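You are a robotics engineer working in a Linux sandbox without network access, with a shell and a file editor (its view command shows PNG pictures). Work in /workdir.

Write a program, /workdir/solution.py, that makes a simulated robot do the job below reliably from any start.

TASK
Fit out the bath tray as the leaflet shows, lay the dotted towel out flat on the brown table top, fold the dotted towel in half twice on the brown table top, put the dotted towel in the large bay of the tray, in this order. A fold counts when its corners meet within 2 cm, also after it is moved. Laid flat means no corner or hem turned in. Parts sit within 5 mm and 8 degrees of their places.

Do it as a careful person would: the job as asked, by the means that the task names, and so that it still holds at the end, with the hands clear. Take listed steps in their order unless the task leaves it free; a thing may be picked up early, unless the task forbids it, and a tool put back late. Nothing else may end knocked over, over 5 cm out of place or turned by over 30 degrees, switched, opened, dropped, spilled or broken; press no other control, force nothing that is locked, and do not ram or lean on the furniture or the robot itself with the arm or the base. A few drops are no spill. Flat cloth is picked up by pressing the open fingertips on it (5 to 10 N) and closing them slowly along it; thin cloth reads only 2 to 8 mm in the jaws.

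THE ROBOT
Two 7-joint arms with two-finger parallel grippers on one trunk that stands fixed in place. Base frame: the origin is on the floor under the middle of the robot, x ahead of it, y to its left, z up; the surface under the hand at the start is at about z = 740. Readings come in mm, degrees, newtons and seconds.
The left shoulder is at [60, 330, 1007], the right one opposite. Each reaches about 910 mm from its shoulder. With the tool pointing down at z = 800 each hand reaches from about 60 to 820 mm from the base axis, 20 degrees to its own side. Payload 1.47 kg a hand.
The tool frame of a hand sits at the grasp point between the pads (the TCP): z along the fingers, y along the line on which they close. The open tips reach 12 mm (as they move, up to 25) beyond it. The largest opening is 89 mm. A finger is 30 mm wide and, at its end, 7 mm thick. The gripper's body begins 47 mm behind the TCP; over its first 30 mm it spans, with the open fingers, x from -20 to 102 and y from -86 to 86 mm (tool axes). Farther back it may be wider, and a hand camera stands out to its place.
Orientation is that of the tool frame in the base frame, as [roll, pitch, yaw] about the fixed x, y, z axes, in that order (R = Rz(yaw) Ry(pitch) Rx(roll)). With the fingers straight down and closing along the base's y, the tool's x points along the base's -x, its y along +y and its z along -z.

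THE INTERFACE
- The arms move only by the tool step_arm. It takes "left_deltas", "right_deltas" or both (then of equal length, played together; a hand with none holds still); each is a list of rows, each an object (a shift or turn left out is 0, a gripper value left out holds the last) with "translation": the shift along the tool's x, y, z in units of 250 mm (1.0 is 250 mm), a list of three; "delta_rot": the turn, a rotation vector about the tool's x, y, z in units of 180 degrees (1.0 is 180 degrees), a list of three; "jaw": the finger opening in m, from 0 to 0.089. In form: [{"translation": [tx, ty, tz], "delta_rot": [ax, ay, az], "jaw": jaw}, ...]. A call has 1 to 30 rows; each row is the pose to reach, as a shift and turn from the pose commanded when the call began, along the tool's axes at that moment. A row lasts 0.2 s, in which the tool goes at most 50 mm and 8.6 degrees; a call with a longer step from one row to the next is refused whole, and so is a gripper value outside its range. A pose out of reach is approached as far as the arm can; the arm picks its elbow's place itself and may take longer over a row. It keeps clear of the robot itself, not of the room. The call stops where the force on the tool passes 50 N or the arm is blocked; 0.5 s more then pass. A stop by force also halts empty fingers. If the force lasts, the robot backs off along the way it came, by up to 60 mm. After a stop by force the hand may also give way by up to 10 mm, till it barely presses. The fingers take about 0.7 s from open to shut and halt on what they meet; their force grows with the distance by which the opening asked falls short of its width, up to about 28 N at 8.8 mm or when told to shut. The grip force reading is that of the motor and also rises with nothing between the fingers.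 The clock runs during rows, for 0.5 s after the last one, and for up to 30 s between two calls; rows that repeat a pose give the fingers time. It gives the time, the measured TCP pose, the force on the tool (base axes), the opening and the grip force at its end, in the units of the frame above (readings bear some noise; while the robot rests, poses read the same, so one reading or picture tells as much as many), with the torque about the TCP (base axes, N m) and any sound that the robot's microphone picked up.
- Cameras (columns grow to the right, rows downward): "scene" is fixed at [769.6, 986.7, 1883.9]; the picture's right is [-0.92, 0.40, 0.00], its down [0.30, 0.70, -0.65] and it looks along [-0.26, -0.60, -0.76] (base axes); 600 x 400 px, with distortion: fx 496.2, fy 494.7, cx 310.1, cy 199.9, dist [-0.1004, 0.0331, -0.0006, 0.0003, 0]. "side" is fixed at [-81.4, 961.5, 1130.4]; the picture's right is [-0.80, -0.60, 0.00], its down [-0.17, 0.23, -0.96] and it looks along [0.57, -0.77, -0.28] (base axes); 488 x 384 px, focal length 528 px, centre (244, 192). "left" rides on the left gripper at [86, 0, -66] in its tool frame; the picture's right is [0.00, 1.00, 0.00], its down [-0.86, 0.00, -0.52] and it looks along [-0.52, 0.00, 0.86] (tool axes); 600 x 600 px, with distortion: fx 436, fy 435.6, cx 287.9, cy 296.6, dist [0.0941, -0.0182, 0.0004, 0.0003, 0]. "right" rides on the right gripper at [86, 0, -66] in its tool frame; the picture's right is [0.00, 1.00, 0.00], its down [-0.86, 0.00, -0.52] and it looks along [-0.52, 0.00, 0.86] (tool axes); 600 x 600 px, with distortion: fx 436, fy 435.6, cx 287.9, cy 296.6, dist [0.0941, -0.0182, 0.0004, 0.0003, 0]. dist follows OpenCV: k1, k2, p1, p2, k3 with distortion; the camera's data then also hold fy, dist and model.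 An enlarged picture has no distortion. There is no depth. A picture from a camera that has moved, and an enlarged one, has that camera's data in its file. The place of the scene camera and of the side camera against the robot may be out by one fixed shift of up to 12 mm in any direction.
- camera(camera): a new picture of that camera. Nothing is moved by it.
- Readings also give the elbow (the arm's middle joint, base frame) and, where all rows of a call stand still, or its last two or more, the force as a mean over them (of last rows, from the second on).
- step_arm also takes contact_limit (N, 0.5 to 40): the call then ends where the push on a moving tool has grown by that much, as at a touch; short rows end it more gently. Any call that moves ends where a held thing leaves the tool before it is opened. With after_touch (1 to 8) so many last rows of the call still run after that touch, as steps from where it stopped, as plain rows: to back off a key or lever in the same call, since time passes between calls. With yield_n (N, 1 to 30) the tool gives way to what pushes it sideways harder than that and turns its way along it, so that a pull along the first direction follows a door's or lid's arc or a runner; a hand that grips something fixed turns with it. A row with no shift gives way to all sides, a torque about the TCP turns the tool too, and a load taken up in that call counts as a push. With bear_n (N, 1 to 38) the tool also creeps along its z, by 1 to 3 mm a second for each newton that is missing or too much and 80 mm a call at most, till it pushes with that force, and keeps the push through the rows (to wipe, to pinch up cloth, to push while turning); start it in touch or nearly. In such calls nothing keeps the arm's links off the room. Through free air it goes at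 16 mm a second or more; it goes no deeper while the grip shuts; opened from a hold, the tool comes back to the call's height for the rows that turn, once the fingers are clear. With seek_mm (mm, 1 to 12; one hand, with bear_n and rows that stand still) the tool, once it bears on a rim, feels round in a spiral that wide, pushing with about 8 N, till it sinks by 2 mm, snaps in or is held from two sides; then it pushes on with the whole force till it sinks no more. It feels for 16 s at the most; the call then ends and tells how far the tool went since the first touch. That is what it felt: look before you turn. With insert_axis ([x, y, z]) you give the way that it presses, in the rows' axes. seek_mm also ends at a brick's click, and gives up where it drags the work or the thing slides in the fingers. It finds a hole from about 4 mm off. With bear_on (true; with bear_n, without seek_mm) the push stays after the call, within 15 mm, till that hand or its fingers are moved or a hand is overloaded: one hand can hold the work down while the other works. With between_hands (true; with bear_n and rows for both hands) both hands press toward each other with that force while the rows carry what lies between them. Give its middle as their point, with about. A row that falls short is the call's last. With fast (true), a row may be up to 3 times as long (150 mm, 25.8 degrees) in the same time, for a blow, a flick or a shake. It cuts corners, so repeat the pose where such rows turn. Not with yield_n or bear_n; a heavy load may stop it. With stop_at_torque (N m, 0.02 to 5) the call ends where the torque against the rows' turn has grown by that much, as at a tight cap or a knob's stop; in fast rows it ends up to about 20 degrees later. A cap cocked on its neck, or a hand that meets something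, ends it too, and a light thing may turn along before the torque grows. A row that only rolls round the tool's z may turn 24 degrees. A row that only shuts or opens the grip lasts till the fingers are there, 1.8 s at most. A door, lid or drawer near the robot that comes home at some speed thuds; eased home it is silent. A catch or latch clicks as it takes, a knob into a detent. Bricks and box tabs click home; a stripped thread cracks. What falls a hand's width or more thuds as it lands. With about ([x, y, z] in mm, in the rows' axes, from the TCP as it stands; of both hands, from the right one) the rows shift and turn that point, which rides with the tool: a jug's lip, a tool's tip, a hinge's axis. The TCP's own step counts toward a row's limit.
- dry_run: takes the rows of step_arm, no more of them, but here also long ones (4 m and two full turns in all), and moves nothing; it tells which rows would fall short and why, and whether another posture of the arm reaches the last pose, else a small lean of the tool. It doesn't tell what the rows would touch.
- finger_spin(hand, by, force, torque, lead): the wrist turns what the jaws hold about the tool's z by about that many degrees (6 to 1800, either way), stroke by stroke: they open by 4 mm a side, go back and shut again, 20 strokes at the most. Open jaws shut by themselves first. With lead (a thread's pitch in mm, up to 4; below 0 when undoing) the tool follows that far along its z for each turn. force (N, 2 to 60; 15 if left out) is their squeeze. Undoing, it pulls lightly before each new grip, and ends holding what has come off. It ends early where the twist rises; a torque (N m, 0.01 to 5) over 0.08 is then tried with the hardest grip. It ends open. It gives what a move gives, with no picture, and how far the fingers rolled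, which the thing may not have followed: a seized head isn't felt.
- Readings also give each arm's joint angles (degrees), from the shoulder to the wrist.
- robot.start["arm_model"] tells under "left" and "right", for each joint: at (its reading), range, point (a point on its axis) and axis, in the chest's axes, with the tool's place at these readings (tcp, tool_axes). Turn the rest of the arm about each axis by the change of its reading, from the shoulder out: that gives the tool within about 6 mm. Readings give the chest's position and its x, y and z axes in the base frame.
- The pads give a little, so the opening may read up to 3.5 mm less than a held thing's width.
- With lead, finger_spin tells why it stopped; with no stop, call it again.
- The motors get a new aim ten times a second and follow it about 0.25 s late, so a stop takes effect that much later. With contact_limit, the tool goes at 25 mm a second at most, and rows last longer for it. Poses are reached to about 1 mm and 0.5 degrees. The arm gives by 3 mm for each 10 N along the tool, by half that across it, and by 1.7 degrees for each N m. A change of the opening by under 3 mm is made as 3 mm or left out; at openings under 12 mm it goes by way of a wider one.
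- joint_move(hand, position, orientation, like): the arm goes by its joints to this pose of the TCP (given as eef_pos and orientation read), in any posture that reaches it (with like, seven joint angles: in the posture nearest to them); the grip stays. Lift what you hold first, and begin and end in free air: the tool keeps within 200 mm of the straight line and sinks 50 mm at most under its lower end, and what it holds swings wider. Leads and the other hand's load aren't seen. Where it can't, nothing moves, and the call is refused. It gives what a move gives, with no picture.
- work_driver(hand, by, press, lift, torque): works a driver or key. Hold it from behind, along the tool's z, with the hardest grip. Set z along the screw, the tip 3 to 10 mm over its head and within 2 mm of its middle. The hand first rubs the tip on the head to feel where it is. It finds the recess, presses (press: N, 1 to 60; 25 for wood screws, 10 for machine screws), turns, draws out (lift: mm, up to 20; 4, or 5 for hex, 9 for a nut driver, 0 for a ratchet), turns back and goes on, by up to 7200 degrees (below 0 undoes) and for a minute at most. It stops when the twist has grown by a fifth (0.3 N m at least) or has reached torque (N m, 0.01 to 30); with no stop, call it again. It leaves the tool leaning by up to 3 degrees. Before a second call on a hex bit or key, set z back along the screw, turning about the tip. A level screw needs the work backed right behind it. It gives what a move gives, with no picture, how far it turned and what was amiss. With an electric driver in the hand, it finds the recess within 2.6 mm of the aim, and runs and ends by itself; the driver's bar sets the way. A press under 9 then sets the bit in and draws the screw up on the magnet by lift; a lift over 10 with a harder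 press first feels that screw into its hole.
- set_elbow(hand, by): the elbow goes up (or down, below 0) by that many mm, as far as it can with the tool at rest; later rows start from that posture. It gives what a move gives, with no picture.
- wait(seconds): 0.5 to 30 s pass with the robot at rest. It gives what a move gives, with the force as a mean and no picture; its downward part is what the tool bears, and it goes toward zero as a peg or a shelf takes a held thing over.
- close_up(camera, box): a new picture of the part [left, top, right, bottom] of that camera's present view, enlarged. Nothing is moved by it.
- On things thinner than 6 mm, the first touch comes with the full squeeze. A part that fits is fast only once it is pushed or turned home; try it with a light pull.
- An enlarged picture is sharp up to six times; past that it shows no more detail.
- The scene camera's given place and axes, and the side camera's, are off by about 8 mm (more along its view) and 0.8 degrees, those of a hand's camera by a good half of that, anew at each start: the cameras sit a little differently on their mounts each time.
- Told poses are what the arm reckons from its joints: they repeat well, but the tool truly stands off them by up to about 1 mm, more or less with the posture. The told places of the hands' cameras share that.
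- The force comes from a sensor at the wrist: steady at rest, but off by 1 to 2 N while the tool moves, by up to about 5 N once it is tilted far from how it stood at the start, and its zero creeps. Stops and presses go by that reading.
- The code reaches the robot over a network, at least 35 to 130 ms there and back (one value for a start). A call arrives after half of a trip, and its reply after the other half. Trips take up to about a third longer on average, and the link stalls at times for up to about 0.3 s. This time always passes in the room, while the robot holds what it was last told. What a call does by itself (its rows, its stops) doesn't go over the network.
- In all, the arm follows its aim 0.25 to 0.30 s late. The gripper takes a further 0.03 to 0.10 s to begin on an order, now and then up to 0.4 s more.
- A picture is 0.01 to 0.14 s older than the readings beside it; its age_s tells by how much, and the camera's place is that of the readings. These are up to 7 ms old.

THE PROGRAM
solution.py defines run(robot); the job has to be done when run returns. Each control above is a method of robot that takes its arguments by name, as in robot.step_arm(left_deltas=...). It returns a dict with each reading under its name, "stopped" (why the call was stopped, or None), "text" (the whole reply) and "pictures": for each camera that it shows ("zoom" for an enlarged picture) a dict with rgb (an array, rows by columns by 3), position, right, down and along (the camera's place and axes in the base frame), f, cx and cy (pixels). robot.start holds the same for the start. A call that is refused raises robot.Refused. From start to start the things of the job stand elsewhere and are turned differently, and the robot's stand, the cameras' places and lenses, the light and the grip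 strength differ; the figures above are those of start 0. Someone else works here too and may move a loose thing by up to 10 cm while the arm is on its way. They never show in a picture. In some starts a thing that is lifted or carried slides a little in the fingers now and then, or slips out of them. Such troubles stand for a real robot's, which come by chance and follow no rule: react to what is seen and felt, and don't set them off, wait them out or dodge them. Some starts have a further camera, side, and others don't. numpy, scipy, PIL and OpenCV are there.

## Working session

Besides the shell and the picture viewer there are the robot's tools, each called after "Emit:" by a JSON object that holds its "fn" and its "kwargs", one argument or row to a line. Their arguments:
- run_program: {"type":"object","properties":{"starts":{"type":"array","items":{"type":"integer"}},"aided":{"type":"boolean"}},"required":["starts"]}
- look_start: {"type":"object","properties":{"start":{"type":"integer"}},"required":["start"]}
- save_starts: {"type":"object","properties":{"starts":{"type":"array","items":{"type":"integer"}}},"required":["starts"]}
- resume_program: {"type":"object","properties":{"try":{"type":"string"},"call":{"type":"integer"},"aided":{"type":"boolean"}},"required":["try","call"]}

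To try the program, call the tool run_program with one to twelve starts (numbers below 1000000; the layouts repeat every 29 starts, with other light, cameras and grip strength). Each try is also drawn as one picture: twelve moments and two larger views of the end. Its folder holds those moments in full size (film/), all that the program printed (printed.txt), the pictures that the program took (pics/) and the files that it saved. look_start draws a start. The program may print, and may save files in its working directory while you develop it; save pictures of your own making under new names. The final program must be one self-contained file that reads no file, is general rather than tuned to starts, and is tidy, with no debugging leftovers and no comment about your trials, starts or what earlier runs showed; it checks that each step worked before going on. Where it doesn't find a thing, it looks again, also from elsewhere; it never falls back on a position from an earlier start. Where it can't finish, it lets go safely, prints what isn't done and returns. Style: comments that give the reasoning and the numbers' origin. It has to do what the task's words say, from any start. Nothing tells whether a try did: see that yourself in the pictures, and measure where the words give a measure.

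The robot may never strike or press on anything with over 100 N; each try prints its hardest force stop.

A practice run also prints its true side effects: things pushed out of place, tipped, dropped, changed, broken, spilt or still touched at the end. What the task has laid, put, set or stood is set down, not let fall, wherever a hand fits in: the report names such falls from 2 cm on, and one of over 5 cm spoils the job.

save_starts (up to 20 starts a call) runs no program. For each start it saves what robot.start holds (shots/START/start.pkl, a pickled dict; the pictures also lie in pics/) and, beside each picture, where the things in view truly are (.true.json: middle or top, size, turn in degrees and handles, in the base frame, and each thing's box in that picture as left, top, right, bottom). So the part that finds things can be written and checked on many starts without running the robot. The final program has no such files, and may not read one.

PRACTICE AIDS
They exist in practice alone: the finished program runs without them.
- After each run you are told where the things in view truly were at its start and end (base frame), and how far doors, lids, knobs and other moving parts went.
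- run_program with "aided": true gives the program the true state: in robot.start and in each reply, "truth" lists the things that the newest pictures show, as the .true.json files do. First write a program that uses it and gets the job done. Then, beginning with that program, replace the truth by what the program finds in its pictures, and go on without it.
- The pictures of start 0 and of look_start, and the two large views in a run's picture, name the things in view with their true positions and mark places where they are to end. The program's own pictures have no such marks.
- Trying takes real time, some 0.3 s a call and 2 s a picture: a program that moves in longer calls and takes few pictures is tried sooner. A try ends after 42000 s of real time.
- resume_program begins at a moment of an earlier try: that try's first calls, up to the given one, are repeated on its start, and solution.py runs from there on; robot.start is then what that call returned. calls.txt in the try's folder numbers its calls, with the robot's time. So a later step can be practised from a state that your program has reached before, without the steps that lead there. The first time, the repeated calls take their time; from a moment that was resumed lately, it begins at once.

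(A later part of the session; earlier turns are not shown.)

```bash
cd /workdir && wc -l src/*.py && cat src/h_towel.py
```

```text
   232 src/a_rig.py
   165 src/b_models.py
   249 src/c_vision.py
   113 src/d_scene.py
   382 src/e_cell.py
   373 src/f_parts.py
   205 src/g_cloth.py
   449 src/h_towel.py
   506 src/i_fold.py
    17 src/z_run.py
  2691 total


# ---------------------------------------------------------------------------------------------
# Handling cloth
# ---------------------------------------------------------------------------------------------

LAYER = 1.9             # the cloth's thickness, as the fingertips feel it
BITE = 36.0             # how far in from a corner the inner finger comes down
SKEWS = (0, 10, -10, 20, -20)
AHEAD, LEFTWARD = np.eye(2)
SHUTTING = np.r_[np.linspace(OPEN, 0, 14), 0, 0]    # openings, one a row, that shut the jaws slowly

# Ways to get a finger under cloth: the hand's lean, by how much a hem overhangs the table, and
# how deep the finger goes. The lesser ones are for a table close to the robot.
SCOOPS = ((45, 38, 41), (35, 30, 30), (25, 23, 20))


def fingertips(pose):
    """The middle of the shut fingers' ends (30 by 14), at the height of their lowest edge."""
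    axes = tool_axes(pose)
    return pose[:3] + axes[:, 2] * tip_length(0) - UP * (abs(axes[2, :2]) @ [15, 7])


def tip_pose(hand, point, heading, lean=(0, 0), kept=np.zeros(2)):
    """The pose with the shut fingertips at this point, turned and leant as the arm needs it.

    Its lean in the direction `kept` is not lessened for that.
    """
    pose = np.array([*point, heading, *lean], float)
    roll, outward = wrist_roll(hand, pose), unit(pose[:2] - shoulder(hand)[:2])
    pose[3] += SIDE[hand] * (np.clip(roll, -158, 158) - roll)
    for _ in range(40):
        pose[:3] += point - fingertips(pose)
        spare = spare_reach(hand, pose)
        if 7 < spare < 500:
            break
        change = outward * np.sign(100 - spare)
        pose[4:] += unit(change - min(change @ kept, 0) * kept)
    return pose


def pad_end(pose, opening, side):
    """The lower edge of the pad that stands to this side."""
    axes = tool_axes(pose)
    return pose[:3] + axes @ [0, np.sign(axes[:2, 1] @ side) * opening / 2, tip_length(opening)]


def with_pad_at(point, attitude, opening, side):
    """The pose with this heading and lean that has that edge at the point."""
    pose = np.array([*point, *attitude], float)
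    return shifted(pose, point - pad_end(pose, opening, side))


def arms_meet(poses, margin=0):
    """Seen from above, a wrist has to stay 130 from the other forearm, and the hands 8 apart."""
    wrists = {hand: (pose[:3] - 247 * tool_axes(pose)[:, 2])[:2] for hand, pose in poses.items()}
    arms = min(norm(np.linspace(wrists[hand], shoulder(hand)[:2]) - wrists[OTHER[hand]]).min()
               for hand in SIDE)
    hands = clearance(poses['left'], 30, np.vstack(hand_parts(poses['right'], 30)), floor=False)
    return min(arms - 130, hands - 8) < margin


def lean_apart(poses, hands):
    """Lean these hands to their own sides, about their fingertips, till the arms are clear."""
    poses = dict(poses)
    for hand in list(hands) * 14:
        pose = poses[hand]
        if -SIDE[hand] * pose[5] > 34 or not arms_meet(poses):
            break
        poses[hand] = tip_pose(hand, fingertips(pose), pose[3], pose[4:] - [0, 3 * SIDE[hand]])
    return poses


def kept_apart(ways):
    """The same ways, with the hands leaning apart wherever two come close."""
    if len(ways) == 1:
        return ways
    stages = [lean_apart(zip(ways, poses), SIDE) for poses in zip(*ways.values())]
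    return {hand: [stage[hand] for stage in stages] for hand in ways}


class Pinch:
    """A hand's way to take cloth, with the jaws closing along the tip's inward way.

    The inner finger comes down `bite` in from the edge and stays, while the outer one sweeps
    the edge up to it. `facing` is the side to which the hand's camera looks.
    """

    lean = 0

    def __init__(self, hand, tip, facing, layers=1):
        self.hand, self.tip, self.facing, self.layers = hand, tip, facing, layers
        self.bite = BITE + 8 * (layers - 1)     # the outer layers have farther to go round
        self.opening, self.jaws = self.bite + 10, self.bite * tip.inward
        shut, wide = at_height([tip.bite(self.bite), tip.bite(self.bite / 2 - 5)], TABLE)
        heading = in_range(hand, [*wide, angle_of(tip.inward) + 90 * facing, 0, 0])[3]
        self.hover = tip_pose(hand, wide + 140 * UP, heading)
        self.inward, lean = toward(self.hover[3] - 90 * facing), 0
        for point, opening in ((shut, 0), (wide, self.opening)):
            straddle = self.straddle(layers * LAYER - 1, opening)
            lean = tip_pose(hand, point, heading, lean + straddle, self.inward)[4:] - straddle
        self.pose = tip_pose(hand, wide, heading, lean, self.inward)
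        self.strain = norm(self.pose[4:])
        # Lifting straight up would drag the towel along.
        self.lifted = tip_pose(hand, shut + [*12 * self.inward, 24], heading)
        # On which side of the jaws, along the tool's x, a true corner's long hem comes out.
        self.long_side = 0 if tip.hems is None else -np.sign(toward(self.pose[3]) @ tip.hems[0])

    def straddle(self, step, opening):
        """The lean that has the outer finger on the table and the inner one a step higher."""
        return np.degrees(step / (max(opening, 0.3 * self.opening) + 7)) * self.inward


class Scoop:
    """A hand's way to take cloth by its faces, where it hangs over the table's edge.

    The hand leans inward. Its lower finger goes down past the hem, in under it and up, and
    stays there while the upper one shuts. Unlike a pinch, this puts no lasting bend in the cloth
    and cannot miss a layer. The grip is a tip on a hem, with its place given from the corner.
    """

    long_side = 0

    def __init__(self, hand, corner, grip, facing, edge, lean, depth):
        self.hand, self.corner, self.facing, self.lean = hand, corner, facing, lean
        self.rest = grip, facing, edge, lean, depth
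        self.tip, inward = grip.moved(corner.place), grip.inward
        tip = self.tip
        # The pad, 30 wide, keeps 5 from the table. Its face must not push the hem away, and a
        # side hem droops by 17 across it.
        under = min((edge - 5 - 15 * abs(inward[1]) - tip.place[0]) / max(inward[0], 0.05),
                    (depth - 17 * (inward[0] < 0.5)) * np.tan(np.radians(lean)) - 3)
        self.bite = under + 3.5
        self.jaws = grip.bite(self.bite)        # where they leave the cloth, from the corner
        heading = in_range(hand, [*tip.place, TABLE, angle_of(inward) + 90 * facing, 0, 0])[3]
        marks = [(-8, 70, OPEN), (-8, -0.4 * depth, OPEN), (under, -depth, OPEN), (under, 0, OPEN)]
        marks += [(self.bite, 8, opening) for opening in (OPEN, *SHUTTING[:-1])]
        poses = [with_pad_at(at_height(tip.bite(along), TABLE + height), [heading, *lean * inward],
                             opening, -inward) for along, height, opening in marks]
        self.hover, self.way, self.shutting, self.pose = poses[0], poses[1:5], poses[4:], poses[-1]

    def at(self, corner):
        return Scoop(self.hand, corner, *self.rest)


class ClothHands:
    """Looks at the towel, takes it, carries it and lets go of it."""

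    def __init__(self, cell):
        self.cell = cell
        self.centre = None      # about where the towel is
        self.holds = {}         # by hand: the pinch with which it has the towel

    # Looking -----------------------------------------------------------------------------------

    def find(self):
        cell = self.cell
        for lookouts in (LOOKOUTS, MORE_LOOKOUTS):
            if len(cell.heap) == 0:
                cell.note_heap([view for hand in SIDE for view in cell.scan(hand, lookouts)])
        if len(cell.heap) == 0:
            raise Trouble('the towel was not found')
        self.centre, cell.heap = np.median(cell.heap, 0)[:2], np.empty((0, 3))

    def overview(self, height=520, top=TABLE + LAYER):
        """See the whole towel from above, with a hand that holds nothing."""
        cell = self.cell
        if self.centre is None:
            self.find()
        far_right = self.centre[1] < max(-180, cell.things[TRAY].centre[1] + 143)
        hand = 'right' if 'left' in self.holds or far_right and not self.holds else 'left'
        if OTHER[hand] not in self.holds:
            cell.park(OTHER[hand])
        for _ in range(3):
            # Aimed short of the middle, as the fingers fill the picture's lowest third.
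            point = at_height(self.centre - 0.22 * height * AHEAD, TABLE)
            view = cell.look_at(hand, point, height, 180, 10)
            cloth = Cloth(view, self.centre, 330, top + 1, cell.hand_parts(OTHER[hand]))
            if cloth.area < 5000:
                self.centre = None
                raise Trouble('the towel is no longer where it was')
            last, self.centre = self.centre, cloth.box().mean(0)
            if self.holds or not cloth.cut.any() or norm(self.centre - last) < 15:
                break
        return cloth

    def look_closely(self, grasp):
        """Go over the place with open jaws and look again."""
        cell, hand = self.cell, grasp.hand
        self.make_room(hand, grasp.pose, grasp.hover)
        cell.travel(hand, grasp.hover, OPEN)
        return Cloth(cell.look(hand), grasp.tip.bite(20), 110, covers=cell.hand_parts(OTHER[hand]))

    def aim(self, pinch, leeway):
        """The pinch as a close look has it; a single corner or a side hem is measured anew."""
        hand, tip, cloth = pinch.hand, pinch.tip, self.look_closely(pinch)
        if pinch.layers > 1 and abs(tip.inward[1]) > 0.9:
            return self.fitting(hand, cloth.onto_side(tip, tip.place[0] - 55), pinch.facing, 2)
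        for seen in cloth.tips() if pinch.layers == 1 else ():
            shift = norm(seen.place - tip.place)
            if shift < leeway and seen.inward @ tip.inward > 0.6:
                aimed = Pinch(hand, seen, pinch.facing)
                better = seen.hems is not None or tip.hems is None or shift > 10
                return aimed if better and self.can_pinch(aimed) else pinch
        if not cloth.is_at(tip.bite(pinch.bite)):
            raise Trouble('the towel has moved')
        return pinch

    # Taking and letting go ---------------------------------------------------------------------

    def is_clear(self, hand, way, opening):
        points = self.cell.obstacles()
        return (all(reachable(hand, pose) for pose in way)
                and all(clearance(pose, opening, points) > 2 for pose in way[::-1]))

    def first_clear(self, plans, opening=10):
        for ways in map(kept_apart, plans):
            if all(self.is_clear(hand, way, opening) for hand, way in ways.items()):
                return ways
        raise Trouble('there is no room to lay the towel')

    def can_pinch(self, pinch, margin=0):
        """Leant by more than 10 degrees, a pad's far end stands 5 mm off the cloth."""
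        opening = pinch.opening + 2 * (pinch.layers - 1 + margin)
        return (pinch.strain + margin < 10.5 and pinch.pose[0] > self.cell.table_edge
                and self.is_clear(pinch.hand, [pinch.hover, pinch.pose], opening))

    def fitting(self, hand, tip, facing, layers, margin=0):
        """The pinch at this tip, a little askew if there is no room for it otherwise."""
        tips = [Tip(tip.place, toward(angle_of(tip.inward) + skew)) for skew in SKEWS]
        pinches = [Pinch(hand, each, facing, layers) for each in tips]
        return next((pinch for pinch in pinches if self.can_pinch(pinch, margin)), pinches[0])

    def make_room(self, hand, *way):
        """Get the other hand out of the way of these poses: it parks, or leans if it has cloth."""
        cell, other = self.cell, OTHER[hand]
        for pose in way:
            poses = {hand: pose, other: cell.pose(other)}
            if other in self.holds and arms_meet(poses):
                leant = lean_apart(poses, [other])[other]
                cell.move(self.first_clear({other: [shifted(leant, rise * UP)]}
                                           for rise in (0, 20, 40)))
            elif other not in self.holds and arms_meet(poses, 35):
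                cell.park(other)

    def touch(self, hand, pose, opening, height):
        """Feel down toward a pose from that far above; gives it as it is at the first touch."""
        cell = self.cell
        cell.move({hand: shifted(pose, height * UP)}, opening=opening)
        cell.glide({hand: shifted(pose, -5 * UP)}, step=4, contact_limit=3)
        return lifted_to(pose, cell.place(hand)[2] + 0.3 * max(cell.force(hand)[2], 0))

    def close_on(self, pinch):
        """Press the open fingertips down, shut them slowly and lift what they have."""
        cell, hand, widest = self.cell, pinch.hand, pinch.opening
        self.make_room(hand, pinch.pose, pinch.lifted)
        pose = self.touch(hand, pinch.pose, widest, 20 if pinch.tip.score > 0.6 else 45)
        anchor = pad_end(pose, widest, pinch.inward)
        gap = np.clip(pad_end(pose, widest, -pinch.inward)[2] - TABLE - 1, 0, 9) * pinch.tip.free

        def standing(opening):
            leant = pose + [0, 0, 0, 0, *pinch.straddle(gap, opening)]
            return shifted(leant, anchor - pad_end(leant, opening, pinch.inward))

        if gap > LAYER:
            anchor = pad_end(self.touch(hand, standing(widest), widest, 6), widest, pinch.inward)
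        openings = np.r_[widest, np.linspace(widest, 0, int(widest / 6) + 2), 0, 0]
        # Arm and pads give 0.45 mm a newton, so 3.5 mm past the first touch press with 8 N. The
        # fingers are a row late, and a row that moved them alone would wait for them.
        path = [shifted(standing(opening), (0.4 * (row % 2) - 3.7) * UP)
                for row, opening in enumerate([widest, *openings[:-1]])]
        cell.play({hand: path}, openings)
        cell.glide({hand: pinch.lifted}, step=15)
        if self.has_cloth(hand):
            self.holds[hand] = pinch

    def has_cloth(self, hand):
        return 1.0 < self.cell.opening(hand) < 22

    def take(self, *pinches):
        """Pinch with one hand after the other; one that misses looks and tries again."""
        if not all(map(self.can_pinch, pinches)):
            raise Trouble('the hands cannot take the towel where it lies')
        for pinch in pinches:
            for leeway in (25, 50, 50):
                if pinch.hand not in self.holds:
                    self.close_on(self.aim(pinch, leeway))
            if pinch.hand not in self.holds:
                raise Trouble(f'the {pinch.hand} hand does not get hold of the towel')

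    def grasp_for(self, hand, corner, grip, facing, layers=1):
        """The best scoop that has room once the corner is slid out, else a pinch where it lies."""
        edge, points = self.cell.table_edge, np.vstack([self.cell.obstacles(), PLATE])
        for lean, overhang, depth in SCOOPS:
            overhang = min(overhang, 22 + 8 * layers)       # staggered layers need a deeper bite
            scoop = Scoop(hand, corner.moved([edge - overhang - corner.place[0], 0]), grip, facing,
                          edge, lean, depth)
            if scoop.bite > 9 and all(
                    reachable(hand, pose) and clearance(pose, OPEN, points, floor=False) > 2
                    for pose in (scoop.hover, *scoop.way)):
                return scoop
        return self.fitting(hand, grip.moved(corner.place), facing, layers)

    def take_by_faces(self, corners, grasps, top=TABLE + LAYER):
        """Slide these corners out to where their scoops want them, and take them; pinch the rest."""
        cell, edge = self.cell, self.cell.table_edge
        presses, shifts, scoops = {}, {}, {}
        for corner, grasp in zip(corners, grasps):
            if grasp.lean:
                # The fingers press 17 from the table's edge at the least; the cloth lags by 3.
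                shift = grasp.corner.place - corner.place
                press = edge + 17 - min(shift[0], 0), grasp.tip.bite(40)[1] - shift[1]
                presses[grasp.hand] = Tip(np.array(press), grasp.tip.inward)
                shifts[grasp.hand], scoops[grasp.hand] = [shift + 3 * unit(shift)], grasp
        if scoops:
            self.slide(presses, shifts, top, 0)
            for hand, scoop in scoops.items():
                scoops[hand] = scoop.at(self.look_closely(scoop).onto_side(scoop.corner, edge + 5))
            cell.move({hand: [each.hover, *each.way] for hand, each in scoops.items()}, step=14)
            cell.play({hand: each.shutting for hand, each in scoops.items()}, SHUTTING)
            self.holds.update(scoops)
            if not all(map(self.has_cloth, scoops)):
                raise Trouble('the towel was not caught at the edge of the table')
        self.take(*(grasp for grasp in grasps if not grasp.lean))

    def carry(self, ways, step=30):
        self.cell.move(ways, step=step)
        if not all(map(self.has_cloth, self.holds)):
            raise Trouble('the towel slipped out')

    def let_go(self, hand, outward, floor=TABLE, reach=24):
        """Open, and lay the end that stood in the jaws over outward, as the cloth keeps a bend.

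        The inner finger stays at first, then swings round the bend so as not to drag, and pats
        the end down at `reach` from there.
        """
        cell, pose = self.cell, self.cell.pose(hand)
        root = at_height(fingertips(pose), floor)
        openings = np.array([10, 20, 30, 30])
        marks = [(0, 7), *zip(openings / 2, [8] * 4), (15, 18),
                 *zip(15 + reach * np.array([0.6, 0.9, 1]), (18, 10, 0))]
        points = [root + [*out * outward, rise] for out, rise in marks]
        # Close to the leaflet the hand leans away from it, and at worst leaves the swing out.
        way = self.first_clear(({hand: [tip_pose(hand, point, pose[3], (lean, 0))
                                        for point in points[:count]]}
                                for count in (9 if reach else 6, 6) for lean in (0, 10, 20, 30)),
                               30)[hand]
        self.make_room(hand, way[0])
        if norm(pose - way[0]) > 4:
            cell.glide({hand: way[0]})
        cell.play({hand: way[1:5]}, openings)
        self.holds.pop(hand, None)
        if way[6:]:
            cell.glide({hand: way[5:]}, step=6, contact_limit=5)
        cell.move({hand: [backed_off(cell.pose(hand), 40), backed_off(way[3], 100)]})

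    def withdraw(self, outwards):
        """Open, and draw these hands' outer fingers out level from under the cloth."""
        cell, anchors = self.cell, {}
        for hand, outward in outwards.items():
            anchors[hand] = pad_end(cell.pose(hand), 0, outward)
            self.holds.pop(hand, None)

        def path(hand, marks):
            return [with_pad_at(anchors[hand] + [*out * outwards[hand], 0], cell.pose(hand)[3:],
                                opening, outwards[hand]) for opening, out in marks]

        cell.play({hand: path(hand, [(0, 0), (12, 0), (12, 0), (24, 0), (24, 0)]) for hand in outwards}, [12, 12, 24, 24, 24])
        self.probe('opened')
        cell.play({hand: path(hand, [(24, 8), (34, 16), (44, 24), (44, 32)]) for hand in outwards}, [34, 44, 44, 44])
        self.probe('out')
        backs = {hand: backed_off(cell.pose(hand), 25) for hand in outwards}
        cell.glide({hand: [back, shifted(back, 90 * UP)] for hand, back in backs.items()}, step=25)

    def probe(self, tag):
        pass

    # Smoothing ---------------------------------------------------------------------------------

    def iron(self, edges, top=TABLE + LAYER, depth=55):
        """Flatten what is curled or turned over at these hands' edges, whose top is that high.

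        It is a pinch played backward: the inner finger holds the cloth down `depth` in, while
        the outer one skims outward, rising a little to lift a hook over, and pats the very edge.
        """
        cell = self.cell
        ahead = np.r_[depth - 20, depth - 20, np.linspace(depth - 20, 2, int(depth / 8)), 2, 2, 2]
        openings = depth - 7 - ahead        # the finger's end is 7 thick
        heights = np.interp(ahead, (2, 11, 23, 40), (2, 5, 3.5, 3))
        heights[-2:] = -4

        def way(hand, edge, facing, tilt):
            pin = at_height(edge.bite(depth), top - 2.5)
            heading = in_range(hand, [*pin, angle_of(edge.inward) + 90 * facing, 0, 0])[3]
            upright = tip_pose(hand, at_height(edge.bite(depth / 2), top), heading,
                               tilt * toward(heading))
            poses = []
            for opening, height in zip(np.r_[openings[0], openings[:-1]], np.r_[3, heights[:-1]]):
                lean = min((height + 1) / (opening + 7), 0.14)
                pose = upright.copy()
                pose[4:] -= (np.degrees(lean) + upright[4:] @ edge.inward) * edge.inward
                lift = 7 * max(lean, 0) + 15 * abs(tool_axes(pose)[2, 0])
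                poses.append(shifted(pose, pin + lift * UP - pad_end(pose, opening, edge.inward)))
            return [shifted(poses[0], 7 * UP), *poses, shifted(poses[-1], 15 * UP)]

        ways = {}
        for skew, (hand, edge) in itertools.product(SKEWS, edges.items()):
            if hand in ways:
                continue
            edge = Tip(edge.place, toward(angle_of(edge.inward) + skew))
            options = [way(hand, edge, facing, tilt) for tilt in (0, 8, -8) for facing in (1, -1)]
            heading = cell.pose(hand)[3]
            for each in sorted(options, key=lambda way: 20 * norm(way[-1][4:])
                               + abs(way[0][3] - heading)):
                if self.is_clear(hand, [each[0], each[-2]], depth - 9):
                    ways.setdefault(hand, each)
        together = len(ways) == 2 and not arms_meet({hand: way[0] for hand, way in ways.items()})
        for group in [ways] if together else [{hand: ways[hand]} for hand in ways]:
            for hand, poses in group.items():
                self.make_room(hand, poses[0])
                cell.travel(hand, shifted(poses[0], 45 * UP), openings[0])
            cell.move({hand: poses[0] for hand, poses in group.items()}, step=25)
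            cell.play(group, np.r_[openings[0], openings, openings[-1]])
            cell.move({hand: shifted(poses[-1], 80 * UP) for hand, poses in group.items()})

    def point_at(self, hand, corner, top, depth):
        """Bring the shut fingers over the cloth inside a corner; gives the pose that is on it."""
        cell, point = self.cell, at_height(corner.bite(depth), top)
        for spin, lean in itertools.product((90, 135, 45, 0), (0, 12, 24)):
            headings = [in_range(hand, [*point, heading, 0, 0])[3]
                        for heading in angle_of(corner.inward) + spin + np.array([0, 180])]
            for heading in sorted(headings, key=lambda heading: abs(heading - cell.pose(hand)[3])):
                pose = tip_pose(hand, point, heading, -lean * corner.inward)
                if self.is_clear(hand, [pose], 25):
                    self.make_room(hand, pose, shifted(pose, 100 * UP))
                    cell.travel(hand, shifted(pose, 60 * UP), 0)
                    return pose
        raise Trouble(f'the {hand} hand cannot get at a corner')

    def slide(self, corners, shifts, top=TABLE + LAYER, depth=34):
        """Press these hands' fingertips on inside corners, and take the cloth through shifts."""
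        cell, ways = self.cell, {}
        for hand, corner in corners.items():
            pose = self.touch(hand, self.point_at(hand, corner, top - 2, depth), 0, 18)
            marks = np.repeat([(0, 0), *shifts[hand]], 2, 0)    # 2 mm past the touch are 4 N
            ways[hand] = [shifted(pose, [*shift, -2]) for shift in marks]
            ways[hand].append(shifted(ways[hand][-1], 16 * UP))
        cell.move(ways, step=9)
        cell.move({hand: shifted(way[-1], 75 * UP) for hand, way in ways.items()})
```

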